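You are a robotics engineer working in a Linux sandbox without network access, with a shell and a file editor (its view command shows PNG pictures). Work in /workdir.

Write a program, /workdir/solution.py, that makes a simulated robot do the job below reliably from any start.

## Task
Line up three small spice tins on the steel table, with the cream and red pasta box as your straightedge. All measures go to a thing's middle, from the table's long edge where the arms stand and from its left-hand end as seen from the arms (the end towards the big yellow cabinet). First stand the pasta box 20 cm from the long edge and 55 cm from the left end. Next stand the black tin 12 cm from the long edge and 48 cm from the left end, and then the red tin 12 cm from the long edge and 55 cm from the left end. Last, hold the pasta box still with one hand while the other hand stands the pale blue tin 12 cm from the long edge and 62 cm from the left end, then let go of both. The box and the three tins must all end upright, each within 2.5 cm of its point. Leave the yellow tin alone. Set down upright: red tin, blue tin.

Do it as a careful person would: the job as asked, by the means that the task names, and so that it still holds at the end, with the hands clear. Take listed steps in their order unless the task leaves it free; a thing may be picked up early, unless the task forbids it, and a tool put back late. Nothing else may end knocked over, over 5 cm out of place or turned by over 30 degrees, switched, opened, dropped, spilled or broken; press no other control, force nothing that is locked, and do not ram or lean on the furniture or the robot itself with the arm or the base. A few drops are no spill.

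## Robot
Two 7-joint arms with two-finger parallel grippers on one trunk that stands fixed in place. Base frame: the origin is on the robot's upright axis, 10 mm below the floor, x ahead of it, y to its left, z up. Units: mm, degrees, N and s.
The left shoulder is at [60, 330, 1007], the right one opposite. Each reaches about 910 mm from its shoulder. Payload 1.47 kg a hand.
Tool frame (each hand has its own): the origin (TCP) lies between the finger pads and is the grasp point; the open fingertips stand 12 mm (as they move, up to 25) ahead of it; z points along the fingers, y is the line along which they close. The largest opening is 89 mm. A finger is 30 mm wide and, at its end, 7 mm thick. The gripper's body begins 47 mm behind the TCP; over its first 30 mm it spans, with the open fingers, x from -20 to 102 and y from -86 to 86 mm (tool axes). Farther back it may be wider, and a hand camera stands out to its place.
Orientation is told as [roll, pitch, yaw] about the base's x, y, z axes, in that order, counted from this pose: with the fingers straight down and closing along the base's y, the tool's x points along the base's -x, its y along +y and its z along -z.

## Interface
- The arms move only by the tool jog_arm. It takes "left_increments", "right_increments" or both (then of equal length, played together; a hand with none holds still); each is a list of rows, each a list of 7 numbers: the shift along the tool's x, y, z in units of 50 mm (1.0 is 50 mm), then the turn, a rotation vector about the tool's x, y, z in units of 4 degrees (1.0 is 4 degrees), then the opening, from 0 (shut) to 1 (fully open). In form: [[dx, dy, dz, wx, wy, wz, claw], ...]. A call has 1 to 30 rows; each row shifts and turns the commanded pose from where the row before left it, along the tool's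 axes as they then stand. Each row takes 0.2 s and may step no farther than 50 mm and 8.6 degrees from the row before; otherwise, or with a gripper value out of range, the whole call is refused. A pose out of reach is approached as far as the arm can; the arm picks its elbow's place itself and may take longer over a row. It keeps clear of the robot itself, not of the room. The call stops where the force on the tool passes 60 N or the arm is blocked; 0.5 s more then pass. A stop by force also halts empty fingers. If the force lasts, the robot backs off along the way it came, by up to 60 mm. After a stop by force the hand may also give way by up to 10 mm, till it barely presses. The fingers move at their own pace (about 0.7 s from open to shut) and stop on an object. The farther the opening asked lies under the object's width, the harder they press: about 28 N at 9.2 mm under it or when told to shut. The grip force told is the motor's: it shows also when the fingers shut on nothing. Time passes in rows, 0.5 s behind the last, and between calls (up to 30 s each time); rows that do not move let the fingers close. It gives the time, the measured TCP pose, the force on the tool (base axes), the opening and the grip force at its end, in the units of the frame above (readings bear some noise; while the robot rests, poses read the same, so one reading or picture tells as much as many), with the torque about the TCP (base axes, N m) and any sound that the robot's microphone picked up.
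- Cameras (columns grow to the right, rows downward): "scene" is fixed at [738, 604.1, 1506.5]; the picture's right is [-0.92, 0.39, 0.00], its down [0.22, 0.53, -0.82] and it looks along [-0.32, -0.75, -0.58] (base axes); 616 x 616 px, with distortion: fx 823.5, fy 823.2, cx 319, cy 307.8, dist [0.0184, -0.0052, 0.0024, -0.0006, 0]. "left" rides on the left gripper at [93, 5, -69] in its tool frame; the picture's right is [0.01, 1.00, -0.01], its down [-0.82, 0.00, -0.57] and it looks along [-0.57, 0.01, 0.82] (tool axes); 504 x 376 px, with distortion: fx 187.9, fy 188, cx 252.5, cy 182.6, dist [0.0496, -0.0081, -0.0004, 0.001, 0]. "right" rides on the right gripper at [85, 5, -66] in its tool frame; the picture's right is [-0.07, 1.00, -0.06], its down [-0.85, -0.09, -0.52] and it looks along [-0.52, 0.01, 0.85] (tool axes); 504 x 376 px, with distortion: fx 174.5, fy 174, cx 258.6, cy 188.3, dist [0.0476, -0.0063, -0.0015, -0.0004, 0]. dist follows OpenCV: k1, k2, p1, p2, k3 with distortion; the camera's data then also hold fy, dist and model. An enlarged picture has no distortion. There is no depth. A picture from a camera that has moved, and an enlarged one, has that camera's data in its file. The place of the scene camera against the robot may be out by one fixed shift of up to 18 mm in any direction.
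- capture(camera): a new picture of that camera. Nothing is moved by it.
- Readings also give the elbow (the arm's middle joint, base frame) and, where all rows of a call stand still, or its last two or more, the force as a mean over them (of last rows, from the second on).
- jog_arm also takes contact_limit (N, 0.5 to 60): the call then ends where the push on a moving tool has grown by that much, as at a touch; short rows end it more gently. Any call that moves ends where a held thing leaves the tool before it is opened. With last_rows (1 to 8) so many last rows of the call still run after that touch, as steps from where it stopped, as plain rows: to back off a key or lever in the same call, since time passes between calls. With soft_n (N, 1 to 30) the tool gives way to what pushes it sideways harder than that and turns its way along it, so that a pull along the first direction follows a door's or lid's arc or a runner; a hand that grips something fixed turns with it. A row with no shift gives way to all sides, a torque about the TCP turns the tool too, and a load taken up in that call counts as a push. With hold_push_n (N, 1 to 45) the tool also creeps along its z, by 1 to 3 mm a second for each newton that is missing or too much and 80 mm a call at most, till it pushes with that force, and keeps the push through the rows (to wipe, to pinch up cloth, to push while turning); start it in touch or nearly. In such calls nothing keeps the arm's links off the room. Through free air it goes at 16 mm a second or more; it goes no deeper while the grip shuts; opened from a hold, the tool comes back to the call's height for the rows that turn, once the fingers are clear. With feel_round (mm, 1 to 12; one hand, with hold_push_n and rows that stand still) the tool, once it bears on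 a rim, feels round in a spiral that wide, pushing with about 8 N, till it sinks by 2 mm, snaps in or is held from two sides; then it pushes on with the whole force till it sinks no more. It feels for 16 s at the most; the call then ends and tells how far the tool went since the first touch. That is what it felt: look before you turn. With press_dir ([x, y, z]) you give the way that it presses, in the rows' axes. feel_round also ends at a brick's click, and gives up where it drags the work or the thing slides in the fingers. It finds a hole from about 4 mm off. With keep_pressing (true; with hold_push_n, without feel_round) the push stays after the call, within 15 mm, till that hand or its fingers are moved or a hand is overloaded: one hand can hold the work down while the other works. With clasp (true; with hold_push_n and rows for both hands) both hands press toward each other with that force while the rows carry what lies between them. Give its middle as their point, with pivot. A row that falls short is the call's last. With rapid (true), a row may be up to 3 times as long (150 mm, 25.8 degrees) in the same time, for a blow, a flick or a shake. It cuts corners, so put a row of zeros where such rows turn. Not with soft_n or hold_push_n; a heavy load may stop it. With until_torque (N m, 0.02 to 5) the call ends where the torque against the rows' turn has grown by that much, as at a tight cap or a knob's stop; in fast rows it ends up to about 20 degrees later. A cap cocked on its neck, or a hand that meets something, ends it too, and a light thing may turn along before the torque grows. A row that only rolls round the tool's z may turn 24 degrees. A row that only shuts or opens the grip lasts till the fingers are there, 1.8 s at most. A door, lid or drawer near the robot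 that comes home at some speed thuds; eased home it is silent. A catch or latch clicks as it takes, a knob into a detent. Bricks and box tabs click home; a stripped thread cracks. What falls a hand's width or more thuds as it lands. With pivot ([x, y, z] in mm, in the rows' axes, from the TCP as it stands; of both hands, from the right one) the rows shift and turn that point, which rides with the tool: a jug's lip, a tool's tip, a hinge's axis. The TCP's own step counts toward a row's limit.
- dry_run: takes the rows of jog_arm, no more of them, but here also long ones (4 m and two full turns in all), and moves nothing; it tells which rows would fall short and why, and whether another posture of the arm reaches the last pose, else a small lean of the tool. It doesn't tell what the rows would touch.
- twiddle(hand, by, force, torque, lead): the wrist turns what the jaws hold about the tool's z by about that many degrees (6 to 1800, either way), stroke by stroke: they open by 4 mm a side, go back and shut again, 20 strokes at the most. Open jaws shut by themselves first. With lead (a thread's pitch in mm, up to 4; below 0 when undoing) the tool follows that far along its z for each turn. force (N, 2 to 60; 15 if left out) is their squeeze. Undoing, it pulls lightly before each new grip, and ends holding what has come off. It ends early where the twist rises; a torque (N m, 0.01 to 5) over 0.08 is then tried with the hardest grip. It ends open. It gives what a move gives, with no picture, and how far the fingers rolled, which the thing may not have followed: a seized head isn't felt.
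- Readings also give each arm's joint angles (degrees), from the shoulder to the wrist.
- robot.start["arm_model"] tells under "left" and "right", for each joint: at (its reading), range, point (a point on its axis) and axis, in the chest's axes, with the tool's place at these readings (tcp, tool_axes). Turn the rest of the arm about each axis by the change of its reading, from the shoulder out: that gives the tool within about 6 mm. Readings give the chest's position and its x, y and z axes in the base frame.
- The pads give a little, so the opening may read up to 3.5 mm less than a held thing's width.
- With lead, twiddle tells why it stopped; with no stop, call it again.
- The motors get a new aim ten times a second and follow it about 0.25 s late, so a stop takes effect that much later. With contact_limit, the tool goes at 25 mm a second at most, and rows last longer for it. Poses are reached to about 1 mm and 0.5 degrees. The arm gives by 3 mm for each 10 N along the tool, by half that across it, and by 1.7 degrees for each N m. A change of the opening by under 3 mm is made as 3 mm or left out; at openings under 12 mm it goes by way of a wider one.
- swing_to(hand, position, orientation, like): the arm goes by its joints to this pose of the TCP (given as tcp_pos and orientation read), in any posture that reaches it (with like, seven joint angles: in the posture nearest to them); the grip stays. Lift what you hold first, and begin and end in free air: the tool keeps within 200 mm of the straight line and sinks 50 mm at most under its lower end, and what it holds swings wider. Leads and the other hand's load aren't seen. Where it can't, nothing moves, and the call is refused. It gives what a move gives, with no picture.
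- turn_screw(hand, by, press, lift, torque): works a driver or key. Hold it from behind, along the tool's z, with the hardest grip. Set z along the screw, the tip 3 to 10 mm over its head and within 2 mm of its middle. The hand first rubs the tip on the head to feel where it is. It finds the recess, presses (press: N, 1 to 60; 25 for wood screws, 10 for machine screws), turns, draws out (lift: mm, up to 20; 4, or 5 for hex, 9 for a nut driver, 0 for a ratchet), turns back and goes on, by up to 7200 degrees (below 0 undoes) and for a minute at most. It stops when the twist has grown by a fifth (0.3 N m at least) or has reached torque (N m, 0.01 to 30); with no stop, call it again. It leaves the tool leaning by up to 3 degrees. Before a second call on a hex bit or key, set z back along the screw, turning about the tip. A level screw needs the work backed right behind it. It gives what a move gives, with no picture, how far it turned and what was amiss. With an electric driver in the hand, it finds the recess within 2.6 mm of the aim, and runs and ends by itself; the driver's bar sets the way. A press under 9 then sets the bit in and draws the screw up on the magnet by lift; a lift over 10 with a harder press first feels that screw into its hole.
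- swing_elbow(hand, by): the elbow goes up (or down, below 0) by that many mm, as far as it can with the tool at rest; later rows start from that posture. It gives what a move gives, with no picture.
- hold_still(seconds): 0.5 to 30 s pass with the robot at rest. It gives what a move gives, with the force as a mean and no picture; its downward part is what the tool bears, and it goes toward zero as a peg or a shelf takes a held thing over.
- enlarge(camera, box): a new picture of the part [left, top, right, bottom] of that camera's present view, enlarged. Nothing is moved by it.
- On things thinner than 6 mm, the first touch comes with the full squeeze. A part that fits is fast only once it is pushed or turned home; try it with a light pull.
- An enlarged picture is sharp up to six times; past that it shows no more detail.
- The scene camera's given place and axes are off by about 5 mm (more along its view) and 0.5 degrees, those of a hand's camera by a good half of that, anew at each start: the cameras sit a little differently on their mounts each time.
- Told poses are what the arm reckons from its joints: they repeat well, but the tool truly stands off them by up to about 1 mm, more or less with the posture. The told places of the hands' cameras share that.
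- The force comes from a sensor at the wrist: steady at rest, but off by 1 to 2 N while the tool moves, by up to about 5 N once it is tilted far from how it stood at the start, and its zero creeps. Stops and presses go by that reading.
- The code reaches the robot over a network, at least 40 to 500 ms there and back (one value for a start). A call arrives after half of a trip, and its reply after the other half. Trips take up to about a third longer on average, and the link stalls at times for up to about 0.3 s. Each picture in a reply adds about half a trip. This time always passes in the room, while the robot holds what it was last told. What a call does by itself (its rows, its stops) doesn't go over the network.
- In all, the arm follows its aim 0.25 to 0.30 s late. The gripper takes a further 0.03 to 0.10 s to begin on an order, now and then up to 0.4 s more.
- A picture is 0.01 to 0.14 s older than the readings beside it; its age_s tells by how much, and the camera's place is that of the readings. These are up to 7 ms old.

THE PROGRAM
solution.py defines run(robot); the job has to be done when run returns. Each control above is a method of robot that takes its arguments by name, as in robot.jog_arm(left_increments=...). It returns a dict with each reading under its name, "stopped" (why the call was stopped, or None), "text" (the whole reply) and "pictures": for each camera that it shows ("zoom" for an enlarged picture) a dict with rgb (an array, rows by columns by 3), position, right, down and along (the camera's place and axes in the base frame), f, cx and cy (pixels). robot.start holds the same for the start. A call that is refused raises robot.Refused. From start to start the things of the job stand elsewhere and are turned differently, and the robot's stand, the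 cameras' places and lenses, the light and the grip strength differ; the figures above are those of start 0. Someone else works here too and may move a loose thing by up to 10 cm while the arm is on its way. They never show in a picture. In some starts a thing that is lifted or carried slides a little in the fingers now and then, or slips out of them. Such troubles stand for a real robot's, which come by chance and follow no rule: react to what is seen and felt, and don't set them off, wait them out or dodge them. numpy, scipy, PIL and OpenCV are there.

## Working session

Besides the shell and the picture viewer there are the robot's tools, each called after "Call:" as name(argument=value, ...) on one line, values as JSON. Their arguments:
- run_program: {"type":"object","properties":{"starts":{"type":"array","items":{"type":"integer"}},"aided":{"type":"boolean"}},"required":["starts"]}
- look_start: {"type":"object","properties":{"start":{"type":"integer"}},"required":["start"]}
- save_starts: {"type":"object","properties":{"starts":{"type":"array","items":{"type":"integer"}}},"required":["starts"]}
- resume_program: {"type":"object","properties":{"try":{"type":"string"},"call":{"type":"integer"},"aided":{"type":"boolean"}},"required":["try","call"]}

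Start 0 reads:
t: 0.0
left_tcp_pos: [372.6, 120.9, 1240.5]
left_orientation: [0.0, 0.0, 0.0]
left_contact_force: [0.0, 0.0, 0.0]
left_wrist_torque: [0.0, 0.0, 0.0]
left_width: 88.9
left_grasp_force: 0.2
left_joint angles: [49.9, -10.5, -13.1, 81.5, -2.5, 108.6, -143.8]
left_elbow: [66.9, 339.7, 1304.0]
right_tcp_pos: [344.1, -186.4, 1215.4]
right_orientation: [-0.1, 0.1, 0.1]
right_contact_force: [0.0, 0.0, 0.0]
right_wrist_torque: [0.0, 0.0, 0.0]
right_width: 88.9
right_grasp_force: 0.0
right_joint angles: [70.2, -27.8, -27.1, 97.4, -12.8, 107.5, -138.1]
right_elbow: [50.1, -427.9, 1287.9]
chest position: [0.1, 0.1, 1007.0]
chest axes: [[1.0, 0.0002, 0.0], [-0.0002, 1.0, 0.0], [0.0, 0.0, 1.0]]
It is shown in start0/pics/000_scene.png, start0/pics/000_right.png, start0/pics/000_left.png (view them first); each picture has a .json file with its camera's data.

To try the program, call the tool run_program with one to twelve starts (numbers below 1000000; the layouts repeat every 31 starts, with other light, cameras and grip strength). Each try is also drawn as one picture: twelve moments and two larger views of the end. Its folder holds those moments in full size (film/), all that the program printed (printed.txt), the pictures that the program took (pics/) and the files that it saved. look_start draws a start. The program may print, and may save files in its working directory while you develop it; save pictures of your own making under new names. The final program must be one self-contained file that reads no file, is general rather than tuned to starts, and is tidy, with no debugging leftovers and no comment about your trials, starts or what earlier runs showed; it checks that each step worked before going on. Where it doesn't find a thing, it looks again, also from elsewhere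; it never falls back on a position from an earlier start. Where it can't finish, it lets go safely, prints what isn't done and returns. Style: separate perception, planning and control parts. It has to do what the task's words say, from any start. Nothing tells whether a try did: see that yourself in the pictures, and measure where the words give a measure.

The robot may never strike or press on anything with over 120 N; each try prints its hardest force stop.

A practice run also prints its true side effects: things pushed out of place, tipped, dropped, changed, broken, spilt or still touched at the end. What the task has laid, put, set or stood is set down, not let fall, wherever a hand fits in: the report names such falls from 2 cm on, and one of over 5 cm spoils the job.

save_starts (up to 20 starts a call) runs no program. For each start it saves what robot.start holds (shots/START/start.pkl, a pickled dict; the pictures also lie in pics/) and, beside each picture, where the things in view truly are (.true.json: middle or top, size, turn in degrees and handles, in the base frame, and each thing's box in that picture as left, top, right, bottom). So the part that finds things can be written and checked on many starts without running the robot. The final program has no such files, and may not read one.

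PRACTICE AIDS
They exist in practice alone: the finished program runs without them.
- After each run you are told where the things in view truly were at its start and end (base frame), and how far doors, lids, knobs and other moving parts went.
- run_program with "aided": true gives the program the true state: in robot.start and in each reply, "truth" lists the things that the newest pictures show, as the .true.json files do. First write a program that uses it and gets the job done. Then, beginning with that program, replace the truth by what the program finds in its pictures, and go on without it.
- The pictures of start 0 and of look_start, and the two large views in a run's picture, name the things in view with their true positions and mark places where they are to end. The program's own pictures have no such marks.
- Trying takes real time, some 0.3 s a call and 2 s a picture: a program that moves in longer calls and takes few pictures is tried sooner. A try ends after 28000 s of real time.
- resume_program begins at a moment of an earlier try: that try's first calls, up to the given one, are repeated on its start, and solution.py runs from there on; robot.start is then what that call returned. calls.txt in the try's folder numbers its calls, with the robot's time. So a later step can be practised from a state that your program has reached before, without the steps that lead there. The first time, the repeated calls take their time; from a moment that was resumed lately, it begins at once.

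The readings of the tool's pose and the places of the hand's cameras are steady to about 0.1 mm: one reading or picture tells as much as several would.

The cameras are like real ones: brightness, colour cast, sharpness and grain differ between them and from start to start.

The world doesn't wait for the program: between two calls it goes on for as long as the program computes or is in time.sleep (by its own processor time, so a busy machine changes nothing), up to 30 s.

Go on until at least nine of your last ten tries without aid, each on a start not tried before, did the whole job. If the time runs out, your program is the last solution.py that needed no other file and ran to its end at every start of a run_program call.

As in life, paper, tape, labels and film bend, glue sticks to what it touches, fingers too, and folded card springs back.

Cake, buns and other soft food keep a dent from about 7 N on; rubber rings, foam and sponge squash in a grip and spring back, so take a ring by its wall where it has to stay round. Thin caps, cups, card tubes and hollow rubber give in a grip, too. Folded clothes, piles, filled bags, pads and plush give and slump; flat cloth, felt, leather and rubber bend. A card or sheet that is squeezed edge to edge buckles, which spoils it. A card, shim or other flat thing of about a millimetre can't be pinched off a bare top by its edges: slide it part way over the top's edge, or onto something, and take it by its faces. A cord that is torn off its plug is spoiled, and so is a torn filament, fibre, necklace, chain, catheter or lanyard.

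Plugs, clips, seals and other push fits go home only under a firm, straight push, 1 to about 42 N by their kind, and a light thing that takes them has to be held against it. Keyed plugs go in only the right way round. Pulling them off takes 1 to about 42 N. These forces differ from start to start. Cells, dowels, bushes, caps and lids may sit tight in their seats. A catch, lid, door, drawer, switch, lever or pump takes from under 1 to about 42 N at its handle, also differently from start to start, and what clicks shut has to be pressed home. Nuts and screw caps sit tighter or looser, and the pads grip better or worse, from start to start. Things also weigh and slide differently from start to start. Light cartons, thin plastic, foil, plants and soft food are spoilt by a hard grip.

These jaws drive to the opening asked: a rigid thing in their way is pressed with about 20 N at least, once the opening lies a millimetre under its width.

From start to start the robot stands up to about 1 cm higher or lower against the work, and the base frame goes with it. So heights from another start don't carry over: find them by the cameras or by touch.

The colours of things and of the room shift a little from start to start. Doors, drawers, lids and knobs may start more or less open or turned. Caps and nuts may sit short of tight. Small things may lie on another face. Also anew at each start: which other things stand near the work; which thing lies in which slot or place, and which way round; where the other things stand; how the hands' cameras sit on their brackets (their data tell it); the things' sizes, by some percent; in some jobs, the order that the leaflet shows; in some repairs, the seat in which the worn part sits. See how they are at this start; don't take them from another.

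```bash
cd /workdir && ls -laR . | head -50 && for f in start0/pics/*.json; do echo $f; cat $f; echo; done; nproc; free -g; python3 -c "import cv2, scipy, numpy; print(cv2.__version__, scipy.__version__, numpy.__version__)"
```

```text
.:
total 16
drwxr-xr-x  4 agent agent 4096 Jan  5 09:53 .
drwxr-xr-x 22 root  root  4096 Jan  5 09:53 ..
drwxr-xr-x  2 agent agent 4096 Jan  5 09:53 pics
drwxr-xr-x  3 agent agent 4096 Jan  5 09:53 start0

./pics:
total 8
drwxr-xr-x 2 agent agent 4096 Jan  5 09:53 .
drwxr-xr-x 4 agent agent 4096 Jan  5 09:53 ..

./start0:
total 12
drwxr-xr-x 3 agent agent 4096 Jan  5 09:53 .
drwxr-xr-x 4 agent agent 4096 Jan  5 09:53 ..
drwxr-xr-x 2 agent agent 4096 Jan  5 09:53 pics

./start0/pics:
total 1144
drwxr-xr-x 2 agent agent   4096 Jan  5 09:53 .
drwxr-xr-x 3 agent agent   4096 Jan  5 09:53 ..
-rw-r--r-- 1 agent agent    273 Jan  1  1970 000_left.json
-rw-r--r-- 1 agent agent 274210 Jan  1  1970 000_left.png
-rw-r--r-- 1 agent agent    276 Jan  1  1970 000_right.json
-rw-r--r-- 1 agent agent 286920 Jan  1  1970 000_right.png
-rw-r--r-- 1 agent agent    273 Jan  1  1970 000_scene.json
-rw-r--r-- 1 agent agent 585442 Jan  1  1970 000_scene.png
start0/pics/000_left.json
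{"position": [279.2, 125.7, 1310.0], "right": [-0.0083, 0.9999, 0.012], "down": [0.8243, 0.0001, 0.5662], "along": [0.5662, 0.0145, -0.8242], "f": 187.9, "cx": 252.5, "cy": 182.6, "fy": 188.0, "dist": [0.0496, -0.0081, -0.0004, 0.001, 0], "model": "radial", "age_s": 0.043}
start0/pics/000_right.json
{"position": [259.8, -181.1, 1281.2], "right": [0.0643, 0.9963, 0.0581], "down": [0.8512, -0.0851, 0.5179], "along": [0.5208, 0.0162, -0.8535], "f": 174.5, "cx": 258.6, "cy": 188.3, "fy": 174.0, "dist": [0.0476, -0.0063, -0.0015, -0.0004, 0], "model": "radial", "age_s": 0.03}
start0/pics/000_scene.json
{"position": [738.0, 604.1, 1506.5], "right": [-0.9222, 0.3867, 0.0], "down": [0.2227, 0.531, -0.8176], "along": [-0.3162, -0.754, -0.5758], "f": 823.5, "cx": 319.0, "cy": 307.8, "fy": 823.2, "dist": [0.0184, -0.0052, 0.0024, -0.0006, 0], "model": "radial", "age_s": 0.078}
2
               total        used        free      shared  buff/cache   available
Mem:               3           0           3           0           0           3
Swap:              0           0           0
4.12.0 1.16.1 2.3.5
```

View /workdir/start0/pics/000_scene.png

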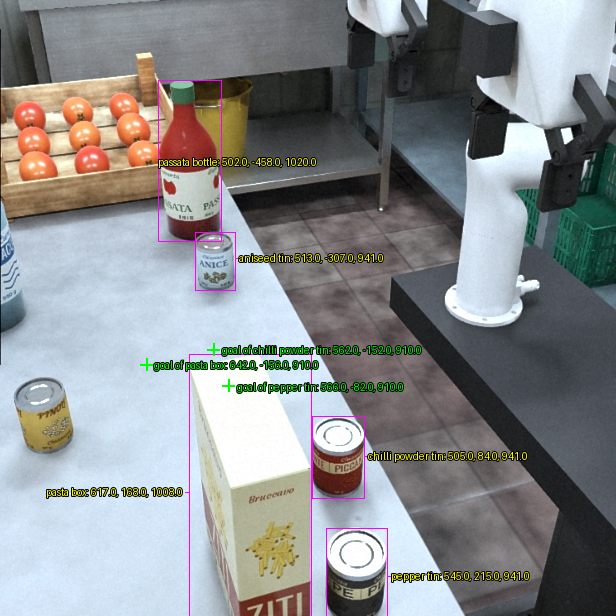

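View /workdir/start0/pics/000_right.png

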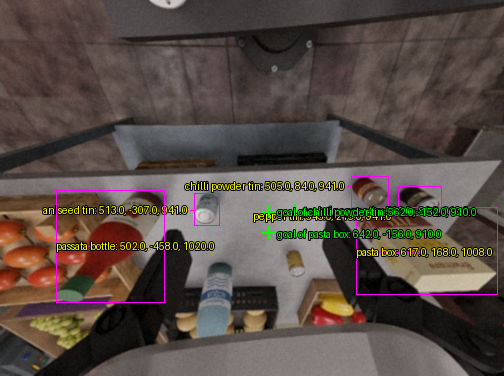

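View /workdir/start0/pics/000_left.png

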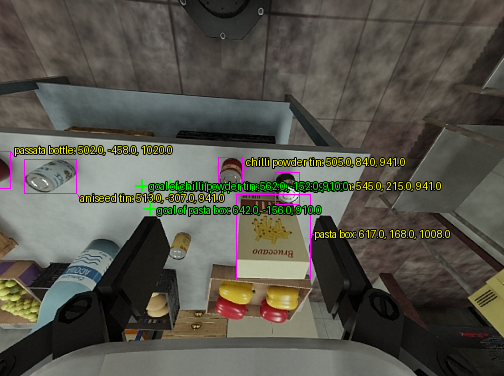

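Call:
save_starts(starts=[0,1,2,3,4,5,6,7,8,9,10,11,12,13,14,15,16,17,18,19])

```text
shots/0: start.pkl, pics/000_scene.true.json, pics/000_right.true.json, pics/000_left.true.json
shots/1: start.pkl, pics/000_scene.true.json, pics/000_right.true.json, pics/000_left.true.json
shots/2: start.pkl, pics/000_scene.true.json, pics/000_right.true.json, pics/000_left.true.json
shots/3: start.pkl, pics/000_scene.true.json, pics/000_right.true.json, pics/000_left.true.json
shots/4: start.pkl, pics/000_scene.true.json, pics/000_right.true.json, pics/000_left.true.json
shots/5: start.pkl, pics/000_scene.true.json, pics/000_right.true.json, pics/000_left.true.json
shots/6: start.pkl, pics/000_scene.true.json, pics/000_right.true.json, pics/000_left.true.json
shots/7: start.pkl, pics/000_scene.true.json, pics/000_right.true.json, pics/000_left.true.json
shots/8: start.pkl, pics/000_scene.true.json, pics/000_right.true.json, pics/000_left.true.json
shots/9: start.pkl, pics/000_scene.true.json, pics/000_right.true.json, pics/000_left.true.json
shots/10: start.pkl, pics/000_scene.true.json, pics/000_right.true.json, pics/000_left.true.json
shots/11: start.pkl, pics/000_scene.true.json, pics/000_right.true.json, pics/000_left.true.json
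shots/12: start.pkl, pics/000_scene.true.json, pics/000_right.true.json, pics/000_left.true.json
shots/13: start.pkl, pics/000_scene.true.json, pics/000_right.true.json, pics/000_left.true.json
shots/14: start.pkl, pics/000_scene.true.json, pics/000_right.true.json, pics/000_left.true.json
shots/15: start.pkl, pics/000_scene.true.json, pics/000_right.true.json, pics/000_left.true.json
shots/16: start.pkl, pics/000_scene.true.json, pics/000_right.true.json, pics/000_left.true.json
shots/17: start.pkl, pics/000_scene.true.json, pics/000_right.true.json, pics/000_left.true.json
shots/18: start.pkl, pics/000_scene.true.json, pics/000_right.true.json, pics/000_left.true.json
shots/19: start.pkl, pics/000_scene.true.json, pics/000_right.true.json, pics/000_left.true.json
```

```bash
cd /workdir && ls shots/0 shots/0/pics; cat shots/0/pics/*.true.json; python3 -c "
import pickle
d=pickle.load(open('shots/0/start.pkl','rb'))
for k,v in d.items():
    if k=='pictures':
        for c,p in v.items(): print(c,{a:(b if a!='rgb' else b.shape) for a,b in p.items()})
    else: print(k,':',v)
"
```

```text
shots/0:
pics
start.pkl

shots/0/pics:
000_left.json
000_left.png
000_left.true.json
000_right.json
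000_right.png
000_right.true.json
000_scene.json
000_scene.png
000_scene.true.json
{"time_s": 0.0, "things": [{"name": "pasta box", "centre": [617.0, 168.0, 1008.0], "size": [134.0, 57.0, 196.0], "yaw": 87.0, "tilt": 0, "foot_top_z": [910.0, 1105.0], "box": [236, 194, 310, 279]}, {"name": "sorting table edge", "top": [563.0, -302.0, 910.0], "size": [500.0, 200.0], "yaw": 87.0}, {"name": "pepper tin", "centre": [545.0, 215.0, 941.0], "size": [48.0, 48.0, 62.0], "yaw": 106.0, "tilt": 0, "foot_top_z": [910.0, 972.0], "box": [275, 172, 299, 204]}, {"name": "chilli powder tin", "centre": [505.0, 84.0, 941.0], "size": [48.0, 48.0, 62.0], "yaw": 77.0, "tilt": 0, "foot_top_z": [910.0, 972.0], "box": [218, 157, 242, 190]}, {"name": "aniseed tin", "centre": [513.0, -307.0, 941.0], "size": [48.0, 48.0, 62.0], "yaw": -78.0, "tilt": 0, "foot_top_z": [910.0, 972.0], "box": [24, 159, 76, 193]}, {"name": "passata bottle", "centre": [502.0, -458.0, 1020.0], "size": [80.0, 80.0, 220.0], "yaw": -123.0, "tilt": 0, "foot_top_z": [910.0, 1130.0], "box": [-12, 151, 10, 188]}]}{"time_s": 0.0, "things": [{"name": "pasta box", "centre": [617.0, 168.0, 1008.0], "size": [134.0, 57.0, 196.0], "yaw": 87.0, "tilt": 0, "foot_top_z": [910.0, 1105.0], "box": [356, 207, 497, 294]}, {"name": "sorting table edge", "top": [563.0, -302.0, 910.0], "size": [500.0, 200.0], "yaw": 87.0}, {"name": "pepper tin", "centre": [545.0, 215.0, 941.0], "size": [48.0, 48.0, 62.0], "yaw": 106.0, "tilt": 0, "foot_top_z": [910.0, 972.0], "box": [398, 186, 441, 215]}, {"name": "chilli powder tin", "centre": [505.0, 84.0, 941.0], "size": [48.0, 48.0, 62.0], "yaw": 77.0, "tilt": 0, "foot_top_z": [910.0, 972.0], "box": [351, 176, 388, 207]}, {"name": "aniseed tin", "centre": [513.0, -307.0, 941.0], "size": [48.0, 48.0, 62.0], "yaw":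 -78.0, "tilt": 0, "foot_top_z": [910.0, 972.0], "box": [194, 193, 219, 225]}, {"name": "passata bottle", "centre": [502.0, -458.0, 1020.0], "size": [80.0, 80.0, 220.0], "yaw": -123.0, "tilt": 0, "foot_top_z": [910.0, 1130.0], "box": [56, 190, 164, 302]}]}{"time_s": 0.0, "things": [{"name": "pasta box", "centre": [617.0, 168.0, 1008.0], "size": [134.0, 57.0, 196.0], "yaw": 87.0, "tilt": 0, "foot_top_z": [910.0, 1105.0], "box": [189, 354, 311, 627]}, {"name": "sorting table edge", "top": [563.0, -302.0, 910.0], "size": [500.0, 200.0], "yaw": 87.0}, {"name": "pepper tin", "centre": [545.0, 215.0, 941.0], "size": [48.0, 48.0, 62.0], "yaw": 106.0, "tilt": 0, "foot_top_z": [910.0, 972.0], "box": [326, 528, 387, 625]}, {"name": "chilli powder tin", "centre": [505.0, 84.0, 941.0], "size": [48.0, 48.0, 62.0], "yaw": 77.0, "tilt": 0, "foot_top_z": [910.0, 972.0], "box": [312, 416, 364, 498]}, {"name": "aniseed tin", "centre": [513.0, -307.0, 941.0], "size": [48.0, 48.0, 62.0], "yaw": -78.0, "tilt": 0, "foot_top_z": [910.0, 972.0], "box": [195, 232, 235, 290]}, {"name": "passata bottle", "centre": [502.0, -458.0, 1020.0], "size": [80.0, 80.0, 220.0], "yaw": -123.0, "tilt": 0, "foot_top_z": [910.0, 1130.0], "box": [158, 80, 221, 241]}]}stopped : None
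text : t: 0.0
left_tcp_pos: [372.6, 120.9, 1240.5]
left_orientation: [0.0, 0.0, 0.0]
left_contact_force: [0.0, 0.0, 0.0]
left_wrist_torque: [0.0, 0.0, 0.0]
left_width: 88.9
left_grasp_force: 0.2
left_joint angles: [49.9, -10.5, -13.1, 81.5, -2.5, 108.6, -143.8]
left_elbow: [66.9, 339.7, 1304.0]
right_tcp_pos: [344.1, -186.4, 1215.4]
right_orientation: [-0.1, 0.1, 0.1]
right_contact_force: [0.0, 0.0, 0.0]
right_wrist_torque: [0.0, 0.0, 0.0]
right_width: 88.9
right_grasp_force: 0.0
right_joint angles: [70.2, -27.8, -27.1, 97.4, -12.8, 107.5, -138.1]
right_elbow: [50.1, -427.9, 1287.9]
chest position: [0.1, 0.1, 1007.0]
chest axes: [[1.0, 0.0002, 0.0], [-0.0002, 1.0, 0.0], [0.0, 0.0, 1.0]]
t : 0.0
left_tcp_pos : [372.6, 120.9, 1240.5]
left_orientation : [0.0, 0.0, 0.0]
left_contact_force : [0.0, 0.0, 0.0]
left_wrist_torque : [0.0, 0.0, 0.0]
left_width : 88.9
left_grasp_force : 0.2
left_joint angles : [49.9, -10.5, -13.1, 81.5, -2.5, 108.6, -143.8]
left_elbow : [66.9, 339.7, 1304.0]
right_tcp_pos : [344.1, -186.4, 1215.4]
right_orientation : [-0.1, 0.1, 0.1]
right_contact_force : [0.0, 0.0, 0.0]
right_wrist_torque : [0.0, 0.0, 0.0]
right_width : 88.9
right_grasp_force : 0.0
right_joint angles : [70.2, -27.8, -27.1, 97.4, -12.8, 107.5, -138.1]
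right_elbow : [50.1, -427.9, 1287.9]
chest position : [0.1, 0.1, 1007.0]
chest axes : [[1.0, 0.0002, 0.0], [-0.0002, 1.0, 0.0], [0.0, 0.0, 1.0]]
scene {'position': array([ 738. ,  604.1, 1506.5]), 'right': array([-0.9222,  0.3867,  0.    ]), 'down': array([ 0.2227,  0.531 , -0.8176]), 'along': array([-0.3162, -0.754 , -0.5758]), 'f': 823.5, 'cx': 319.0, 'cy': 307.8, 'fy': 823.2, 'dist': array([ 0.0184, -0.0052,  0.0024, -0.0006,  0.    ]), 'model': 'radial', 'age_s': 0.078, 'rgb': (616, 616, 3)}
right {'position': array([ 259.8, -181.1, 1281.2]), 'right': array([0.0643, 0.9963, 0.0581]), 'down': array([ 0.8512, -0.0851,  0.5179]), 'along': array([ 0.5208,  0.0162, -0.8535]), 'f': 174.5, 'cx': 258.6, 'cy': 188.3, 'fy': 174.0, 'dist': array([ 0.0476, -0.0063, -0.0015, -0.0004,  0.    ]), 'model': 'radial', 'age_s': 0.03, 'rgb': (376, 504, 3)}
left {'position': array([ 279.2,  125.7, 1310. ]), 'right': array([-0.0083,  0.9999,  0.012 ]), 'down': array([8.243e-01, 1.000e-04, 5.662e-01]), 'along': array([ 0.5662,  0.0145, -0.8242]), 'f': 187.9, 'cx': 252.5, 'cy': 182.6, 'fy': 188.0, 'dist': array([ 0.0496, -0.0081, -0.0004,  0.001 ,  0.    ]), 'model': 'radial', 'age_s': 0.043, 'rgb': (376, 504, 3)}
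arm_model : {'left': {'at': [49.92, -10.46, -13.13, 81.54, -2.52, 108.61, -143.8], 'range': [[-175.0, 175.0], [-116.0, 118.0], [-175.0, 175.0], [-3.0, 181.0], [-175.0, 175.0], [-95.0, 178.0], [-175.0, 175.0]], 'point': [[60.0, 330.0, 0.0], [60.0, 330.0, 0.0], [25.7, 370.7, 288.1], [67.2, 339.9, 297.4], [311.1, 165.6, 480.3], [311.1, 165.6, 480.3], [372.5, 120.7, 383.3]], 'axis': [[0.0, 0.0, -1.0], [0.7651, 0.6439, 0.0], [0.1169, -0.139, -0.9834], [0.6013, 0.798, -0.0413], [-0.7646, 0.5597, -0.3196], [0.5905, 0.807, 0.0004], [-0.0007, 0.0, 1.0]], 'slides': [False, False, False, False, False, False, False], 'tcp': [372.6, 120.7, 233.5], 'tool_axes': [[-1.0, -0.0001, -0.0007], [-0.0001, 1.0, 0.0], [0.0007, 0.0, -1.0]]}, 'right': {'at': [70.21, -27.81, -27.06, 97.36, -12.85, 107.5, -138.09], 'range': [[-175.0, 175.0], [-116.0, 118.0], [-175.0, 175.0], [-3.0, 181.0], [-175.0, 175.0], [-95.0, 178.0], [-175.0, 175.0]], 'point': [[60.0, -330.0, 0.0], [60.0, -330.0, 0.0], [13.7, -458.6, 259.2], [50.2, -427.8, 281.0], [287.9, -236.9, 455.4], [287.9, -236.9, 455.4], [344.2, -186.2, 358.2]], 'axis': [[0.0, 0.0, 1.0], [-0.941, 0.3385, 0.0], [-0.1579, -0.4389, 0.8845], [-0.7018, 0.68, 0.2122], [0.7092, 0.6387, 0.2987], [-0.6692, 0.7431, -0.0001], [-0.0015, -0.0014, -1.0]], 'slides': [False, False, False, False, False, False, False], 'tcp': [344.0, -186.4, 208.4], 'tool_axes': [[-1.0, -0.0017, 0.0015], [-0.0017, 1.0, -0.0014], [-0.0015, -0.0014, -1.0]]}}
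```

```bash
cd /workdir && mkdir -p dev && cat > dev/summ.py <<'E'
import json,glob,pickle,sys,os
import numpy as np
from PIL import Image
ss=sorted(int(s) for s in os.listdir('shots'))
for s in ss:
    th={}
    for f in glob.glob(f'shots/{s}/pics/*.true.json'):
        for t in json.load(open(f))['things']: th[t['name']]=t
    d=pickle.load(open(f'shots/{s}/start.pkl','rb'))
    print('==',s,d['left_tcp_pos'],d['right_tcp_pos'],d['left_orientation'],d['right_orientation'],d['pictures']['scene']['position'],d['pictures']['scene']['along'],d['pictures']['scene']['f'])
    for n,t in th.items():
        print('   ',n,t.get('centre',t.get('top')),t['size'],t['yaw'],t.get('tilt'))
E
python3 dev/summ.py
python3 - <<'E'
from PIL import Image
for k in range(2):
    im=Image.new('RGB',(4*500,3*500))
    for i in range(10):
        s=k*10+i
        im.paste(Image.open(f'/workdir/shots/{s}/pics/000_scene.png').resize((500,500)),((i%4)*500,(i//4)*500))
    im.save(f'/workdir/dev/m{k}.png')
E
```

```text
== 0 [372.6, 120.9, 1240.5] [344.1, -186.4, 1215.4] [0.0, 0.0, 0.0] [-0.1, 0.1, 0.1] [ 738.   604.1 1506.5] [-0.3162 -0.754  -0.5758] 823.5
    pasta box [617.0, 168.0, 1008.0] [134.0, 57.0, 196.0] 87.0 0
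    sorting table edge [563.0, -302.0, 910.0] [500.0, 200.0] 87.0 None
    pepper tin [545.0, 215.0, 941.0] [48.0, 48.0, 62.0] 106.0 0
    chilli powder tin [505.0, 84.0, 941.0] [48.0, 48.0, 62.0] 77.0 0
    aniseed tin [513.0, -307.0, 941.0] [48.0, 48.0, 62.0] -78.0 0
    passata bottle [502.0, -458.0, 1020.0] [80.0, 80.0, 220.0] -123.0 0
== 1 [369.0, 130.0, 1152.5] [318.6, -227.7, 1181.5] [0.0, 0.0, 0.0] [0.0, 0.0, 0.1] [ 986.7  155.9 1759.1] [-0.4862 -0.3221 -0.8123] 648.3
    pasta box [679.0, 36.0, 992.0] [127.0, 54.0, 185.0] 84.0 0
    sorting table edge [572.0, -336.0, 899.0] [500.0, 200.0] 84.0 None
    pepper tin [654.0, 176.0, 930.0] [48.0, 48.0, 62.0] 157.0 0
    chilli powder tin [515.0, 22.0, 930.0] [48.0, 48.0, 62.0] -28.0 0
    aniseed tin [576.0, -332.0, 930.0] [48.0, 48.0, 62.0] -44.0 0
== 2 [355.7, 600.0, 1138.9] [349.1, -177.2, 1186.1] [0.0, 0.0, 0.0] [0.0, 0.0, -0.1] [ 822.2 -490.8 1885.8] [-0.3627  0.3744 -0.8534] 530.4
    pasta box [619.0, 158.0, 990.0] [122.0, 52.0, 178.0] 88.0 0
    sorting table edge [563.0, -242.0, 900.0] [500.0, 200.0] 88.0 None
    pepper tin [513.0, 203.0, 931.0] [48.0, 48.0, 62.0] 35.0 0
    chilli powder tin [485.0, 118.0, 931.0] [48.0, 48.0, 62.0] -79.0 0
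    aniseed tin [501.0, -313.0, 931.0] [48.0, 48.0, 62.0] -74.0 0
    passata bottle [542.0, 399.0, 1010.0] [80.0, 80.0, 220.0] 160.0 0
    vinegar bottle [606.0, -437.0, 1020.0] [64.0, 64.0, 240.0] 38.0 0
== 3 [341.9, 614.2, 1147.3] [362.8, -148.0, 1245.1] [0.0, 0.1, 0.0] [0.0, 0.1, -0.1] [ 638.2 -562.6 1888.8] [-0.0881  0.4562 -0.8855] 551.1
    pasta box [736.0, 279.0, 990.0] [124.0, 53.0, 182.0] 92.0 0
    sorting table edge [632.0, -239.0, 899.0] [500.0, 200.0] 92.0 None
    pepper tin [606.0, 325.0, 930.0] [48.0, 48.0, 62.0] -19.0 0
    chilli powder tin [531.0, 173.0, 930.0] [48.0, 48.0, 62.0] 158.0 0
    aniseed tin [658.0, -232.0, 930.0] [48.0, 48.0, 62.0] -76.0 0
== 4 [341.8, 614.3, 1179.4] [357.2, -159.6, 1176.9] [0.0, 0.0, 0.0] [0.0, 0.0, 0.0] [ 781.3  880.5 1664.5] [-0.3556 -0.7074 -0.6108] 588.0
    pasta box [782.0, 198.0, 998.0] [131.0, 55.0, 191.0] 95.0 0
    sorting table edge [598.0, -214.0, 902.0] [500.0, 200.0] 95.0 None
    pepper tin [632.0, 330.0, 933.0] [48.0, 48.0, 62.0] -75.0 0
    chilli powder tin [535.0, 134.0, 933.0] [48.0, 48.0, 62.0] -15.0 0
    aniseed tin [705.0, -209.0, 933.0] [48.0, 48.0, 62.0] 120.0 0
    passata bottle [556.0, -318.0, 1012.0] [80.0, 80.0, 220.0] 121.0 0
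== 5 [358.4, 596.9, 1188.7] [351.6, -173.4, 1130.5] [0.0, 0.0, 0.0] [-0.1, 0.0, -0.1] [ 921.5  648.8 1800. ] [-0.5109 -0.5081 -0.6934] 509.8
    pasta box [674.0, 187.0, 980.0] [120.0, 51.0, 176.0] 87.0 0
    sorting table edge [570.0, -296.0, 892.0] [500.0, 200.0] 87.0 None
    pepper tin [564.0, 243.0, 923.0] [48.0, 48.0, 62.0] -173.0 0
    chilli powder tin [536.0, 159.0, 923.0] [48.0, 48.0, 62.0] 166.0 0
    aniseed tin [532.0, -295.0, 923.0] [48.0, 48.0, 62.0] -146.0 0
== 6 [286.1, 518.0, 1247.6] [360.1, -153.8, 1217.9] [0.0, 0.0, 0.0] [0.0, 0.0, 0.0] [1115.5 -412.3 1805.6] [-0.5456  0.3759 -0.749 ] 553.5
    pasta box [778.0, 190.0, 1003.0] [137.0, 58.0, 200.0] 87.0 0
    sorting table edge [612.0, -257.0, 903.0] [500.0, 200.0] 87.0 None
    pepper tin [617.0, 124.0, 934.0] [48.0, 48.0, 62.0] -48.0 0
    chilli powder tin [527.0, 75.0, 934.0] [48.0, 48.0, 62.0] -9.0 0
    aniseed tin [668.0, -243.0, 934.0] [48.0, 48.0, 62.0] 109.0 0
    vinegar bottle [528.0, -425.0, 1023.0] [64.0, 64.0, 240.0] 78.0 0
    passata bottle [581.0, 339.0, 1013.0] [80.0, 80.0, 220.0] -68.0 0
== 7 [382.3, 567.2, 1114.6] [341.5, -193.0, 1156.7] [0.0, 0.0, 0.0] [-0.2, 0.0, 0.0] [ 954.1  629.7 1768.2] [-0.5141 -0.5137 -0.6869] 545.2
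    pasta box [765.0, 109.0, 992.0] [131.0, 55.0, 191.0] 84.0 0
    sorting table edge [593.0, -271.0, 896.0] [500.0, 200.0] 84.0 None
    pepper tin [669.0, 131.0, 927.0] [48.0, 48.0, 62.0] 59.0 0
    chilli powder tin [521.0, 55.0, 927.0] [48.0, 48.0, 62.0] 31.0 0
    aniseed tin [615.0, -389.0, 927.0] [48.0, 48.0, 62.0] -143.0 0
== 8 [357.8, 597.8, 1190.5] [356.5, -162.9, 1181.0] [0.0, 0.0, 0.0] [0.0, 0.0, 0.0] [ 776.5  712.8 1815. ] [-0.3597 -0.5636 -0.7436] 591.5
    pasta box [723.0, 141.0, 994.0] [129.0, 55.0, 189.0] 91.0 0
    sorting table edge [615.0, -198.0, 900.0] [500.0, 200.0] 91.0 None
    pepper tin [621.0, 162.0, 931.0] [48.0, 48.0, 62.0] 44.0 0
    chilli powder tin [527.0, 108.0, 931.0] [48.0, 48.0, 62.0] 178.0 0
    aniseed tin [647.0, -304.0, 931.0] [48.0, 48.0, 62.0] -135.0 0
== 9 [465.4, 649.2, 1118.1] [344.4, -185.7, 1222.4] [-0.1, -0.1, 0.1] [0.0, 0.0, 0.0] [ 665.5  958.  1620.4] [-0.1797 -0.7948 -0.5797] 700.1
    pasta box [685.0, 147.0, 988.0] [121.0, 51.0, 176.0] 90.0 0
    sorting table edge [533.0, -298.0, 900.0] [500.0, 200.0] 90.0 None
    pepper tin [528.0, 166.0, 931.0] [48.0, 48.0, 62.0] -83.0 0
    chilli powder tin [468.0, 55.0, 931.0] [48.0, 48.0, 62.0] -43.0 0
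    aniseed tin [600.0, -350.0, 931.0] [48.0, 48.0, 62.0] 70.0 0
    passata bottle [606.0, 335.0, 1010.0] [80.0, 80.0, 220.0] -99.0 0
== 10 [366.5, 138.8, 1235.1] [346.5, -182.1, 1216.1] [0.0, 0.0, -0.1] [0.0, -0.1, -0.1] [ 717.2  580.  1548.4] [-0.2283 -0.7172 -0.6584] 697.9
    pasta box [752.0, 64.0, 990.0] [135.0, 57.0, 197.0] 86.0 0
    sorting table edge [587.0, -269.0, 892.0] [500.0, 200.0] 86.0 None
    pepper tin [705.0, 212.0, 922.0] [48.0, 48.0, 62.0] 151.0 0
    chilli powder tin [563.0, 61.0, 922.0] [48.0, 48.0, 62.0] -97.0 0
    aniseed tin [657.0, -310.0, 922.0] [48.0, 48.0, 62.0] 33.0 0
== 11 [329.4, 627.2, 1180.4] [365.0, -142.6, 1147.9] [0.1, -0.1, 0.0] [-0.1, 0.0, 0.0] [1039.8  577.1 1769.6] [-0.6017 -0.3873 -0.6985] 474.9
    pasta box [653.0, 226.0, 1001.0] [126.0, 53.0, 184.0] 91.0 0
    sorting table edge [539.0, -190.0, 909.0] [500.0, 200.0] 91.0 None
    pepper tin [580.0, 348.0, 940.0] [48.0, 48.0, 62.0] 42.0 0
    chilli powder tin [499.0, 140.0, 940.0] [48.0, 48.0, 62.0] 124.0 0
    aniseed tin [628.0, -176.0, 940.0] [48.0, 48.0, 62.0] 99.0 0
    passata bottle [573.0, -349.0, 1019.0] [80.0, 80.0, 220.0] -179.0 0
== 12 [363.4, 591.3, 1150.9] [359.2, -155.9, 1232.1] [0.0, 0.0, 0.0] [0.0, 0.0, 0.0] [1051.9 -637.1 1589.7] [-0.538   0.6365 -0.5526] 831.3
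    pasta box [647.0, 256.0, 990.0] [133.0, 56.0, 194.0] 93.0 0
    sorting table edge [573.0, -247.0, 893.0] [500.0, 200.0] 93.0 None
    pepper tin [504.0, 128.0, 924.0] [48.0, 48.0, 62.0] 79.0 0
    chilli powder tin [483.0, 48.0, 924.0] [48.0, 48.0, 62.0] -145.0 0
    aniseed tin [641.0, -224.0, 924.0] [48.0, 48.0, 62.0] -13.0 0
== 13 [396.2, 547.6, 1224.1] [392.5, -299.8, 1141.4] [0.0, 0.0, 0.0] [-0.1, 0.0, 0.0] [ 938.  -437.9 1914.8] [-0.3821  0.3587 -0.8517] 505.8
    pasta box [701.0, 94.0, 1001.0] [138.0, 59.0, 202.0] 88.0 0
    sorting table edge [575.0, -311.0, 900.0] [500.0, 200.0] 88.0 None
    pepper tin [610.0, 136.0, 931.0] [48.0, 48.0, 62.0] -94.0 0
    chilli powder tin [510.0, -61.0, 931.0] [48.0, 48.0, 62.0] -97.0 0
    aniseed tin [562.0, -362.0, 931.0] [48.0, 48.0, 62.0] -108.0 0
    water bottle [795.0, -367.0, 1040.0] [77.0, 77.0, 280.0] 28.0 0
    milk carton [694.0, -490.0, 1004.0] [72.0, 66.0, 208.0] -36.0 0
    plum tomato [552.0, -665.0, 934.0] [55.0, 53.0, 82.0] 131.0 80
== 14 [361.5, 149.5, 1241.9] [344.3, -186.5, 1148.1] [0.0, -0.2, 0.0] [0.0, -0.1, 0.1] [ 569.7  504.7 1630.6] [-0.0803 -0.6568 -0.7498] 831.3
    pasta box [684.0, 156.0, 987.0] [123.0, 52.0, 180.0] 90.0 0
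    sorting table edge [568.0, -238.0, 897.0] [500.0, 200.0] 90.0 None
    pepper tin [601.0, 144.0, 928.0] [48.0, 48.0, 62.0] -80.0 0
    chilli powder tin [531.0, 121.0, 928.0] [48.0, 48.0, 62.0] 90.0 0
    aniseed tin [594.0, -306.0, 928.0] [48.0, 48.0, 62.0] -71.0 0
== 15 [362.6, 148.1, 1202.9] [349.8, -176.9, 1147.5] [0.0, 0.0, 0.0] [0.0, 0.1, -0.1] [ 660.6  376.  1784.5] [-0.1775 -0.4312 -0.8846] 823.2
    pasta box [622.0, 183.0, 985.0] [130.0, 55.0, 190.0] 89.0 0
    sorting table edge [581.0, -262.0, 890.0] [500.0, 200.0] 89.0 None
    pepper tin [529.0, 233.0, 921.0] [48.0, 48.0, 62.0] -49.0 0
    chilli powder tin [497.0, 42.0, 921.0] [48.0, 48.0, 62.0] -9.0 0
    aniseed tin [534.0, -319.0, 921.0] [48.0, 48.0, 62.0] -65.0 0
== 16 [413.4, 518.8, 1161.6] [330.4, -210.1, 1150.3] [0.0, 0.0, 0.0] [0.0, 0.0, 0.0] [1164.9  169.4 1869. ] [-0.6353 -0.1456 -0.7584] 456.8
    pasta box [771.0, -11.0, 1007.0] [138.0, 59.0, 202.0] 84.0 0
    sorting table edge [546.0, -342.0, 906.0] [500.0, 200.0] 84.0 None
    pepper tin [655.0, -7.0, 937.0] [48.0, 48.0, 62.0] 24.0 0
    chilli powder tin [572.0, -21.0, 937.0] [48.0, 48.0, 62.0] -124.0 0
    aniseed tin [582.0, -479.0, 937.0] [48.0, 48.0, 62.0] 119.0 0
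    milk carton [629.0, 257.0, 1006.0] [76.0, 74.0, 199.0] -106.0 0
== 17 [400.9, 541.2, 1213.0] [325.2, -218.5, 1159.2] [-0.1, -0.1, -0.1] [-0.1, 0.0, 0.0] [ 205.   747.  2177.7] [ 0.2273 -0.5848 -0.7787] 831.3
    pasta box [704.0, 181.0, 997.0] [138.0, 58.0, 202.0] 83.0 0
    sorting table edge [500.0, -348.0, 896.0] [500.0, 200.0] 83.0 None
    pepper tin [575.0, 97.0, 927.0] [48.0, 48.0, 62.0] -82.0 0
    chilli powder tin [504.0, -8.0, 927.0] [48.0, 48.0, 62.0] -154.0 0
    aniseed tin [558.0, -342.0, 927.0] [48.0, 48.0, 62.0] -1.0 0
    passata bottle [640.0, -49.0, 1006.0] [80.0, 80.0, 220.0] 32.0 0
== 18 [373.5, 117.2, 1182.7] [318.6, -227.3, 1224.4] [0.0, 0.0, 0.0] [0.0, -0.1, -0.1] [ 985.9  158.  1696.5] [-0.5414 -0.3676 -0.7562] 601.5
    pasta box [731.0, 43.0, 1002.0] [132.0, 56.0, 193.0] 87.0 0
    sorting table edge [591.0, -321.0, 905.0] [500.0, 200.0] 87.0 None
    pepper tin [599.0, 105.0, 936.0] [48.0, 48.0, 62.0] -178.0 0
    chilli powder tin [531.0, 35.0, 936.0] [48.0, 48.0, 62.0] 88.0 0
    aniseed tin [637.0, -399.0, 936.0] [48.0, 48.0, 62.0] -157.0 0
    coffee brick [651.0, 251.0, 976.0] [96.0, 46.0, 141.0] 119.0 0
== 19 [377.3, 574.4, 1108.0] [329.2, -211.8, 1159.3] [0.0, 0.0, 0.0] [0.0, 0.0, 0.0] [ 415.   693.6 1843.6] [ 0.1246 -0.7004 -0.7028] 831.3
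    pasta box [739.0, 108.0, 979.0] [122.0, 52.0, 178.0] 84.0 0
    sorting table edge [592.0, -312.0, 890.0] [500.0, 200.0] 84.0 None
    pepper tin [650.0, 191.0, 921.0] [48.0, 48.0, 62.0] 31.0 0
    chilli powder tin [556.0, 85.0, 921.0] [48.0, 48.0, 62.0] 26.0 0
    aniseed tin [649.0, -383.0, 921.0] [48.0, 48.0, 62.0] -29.0 0
```

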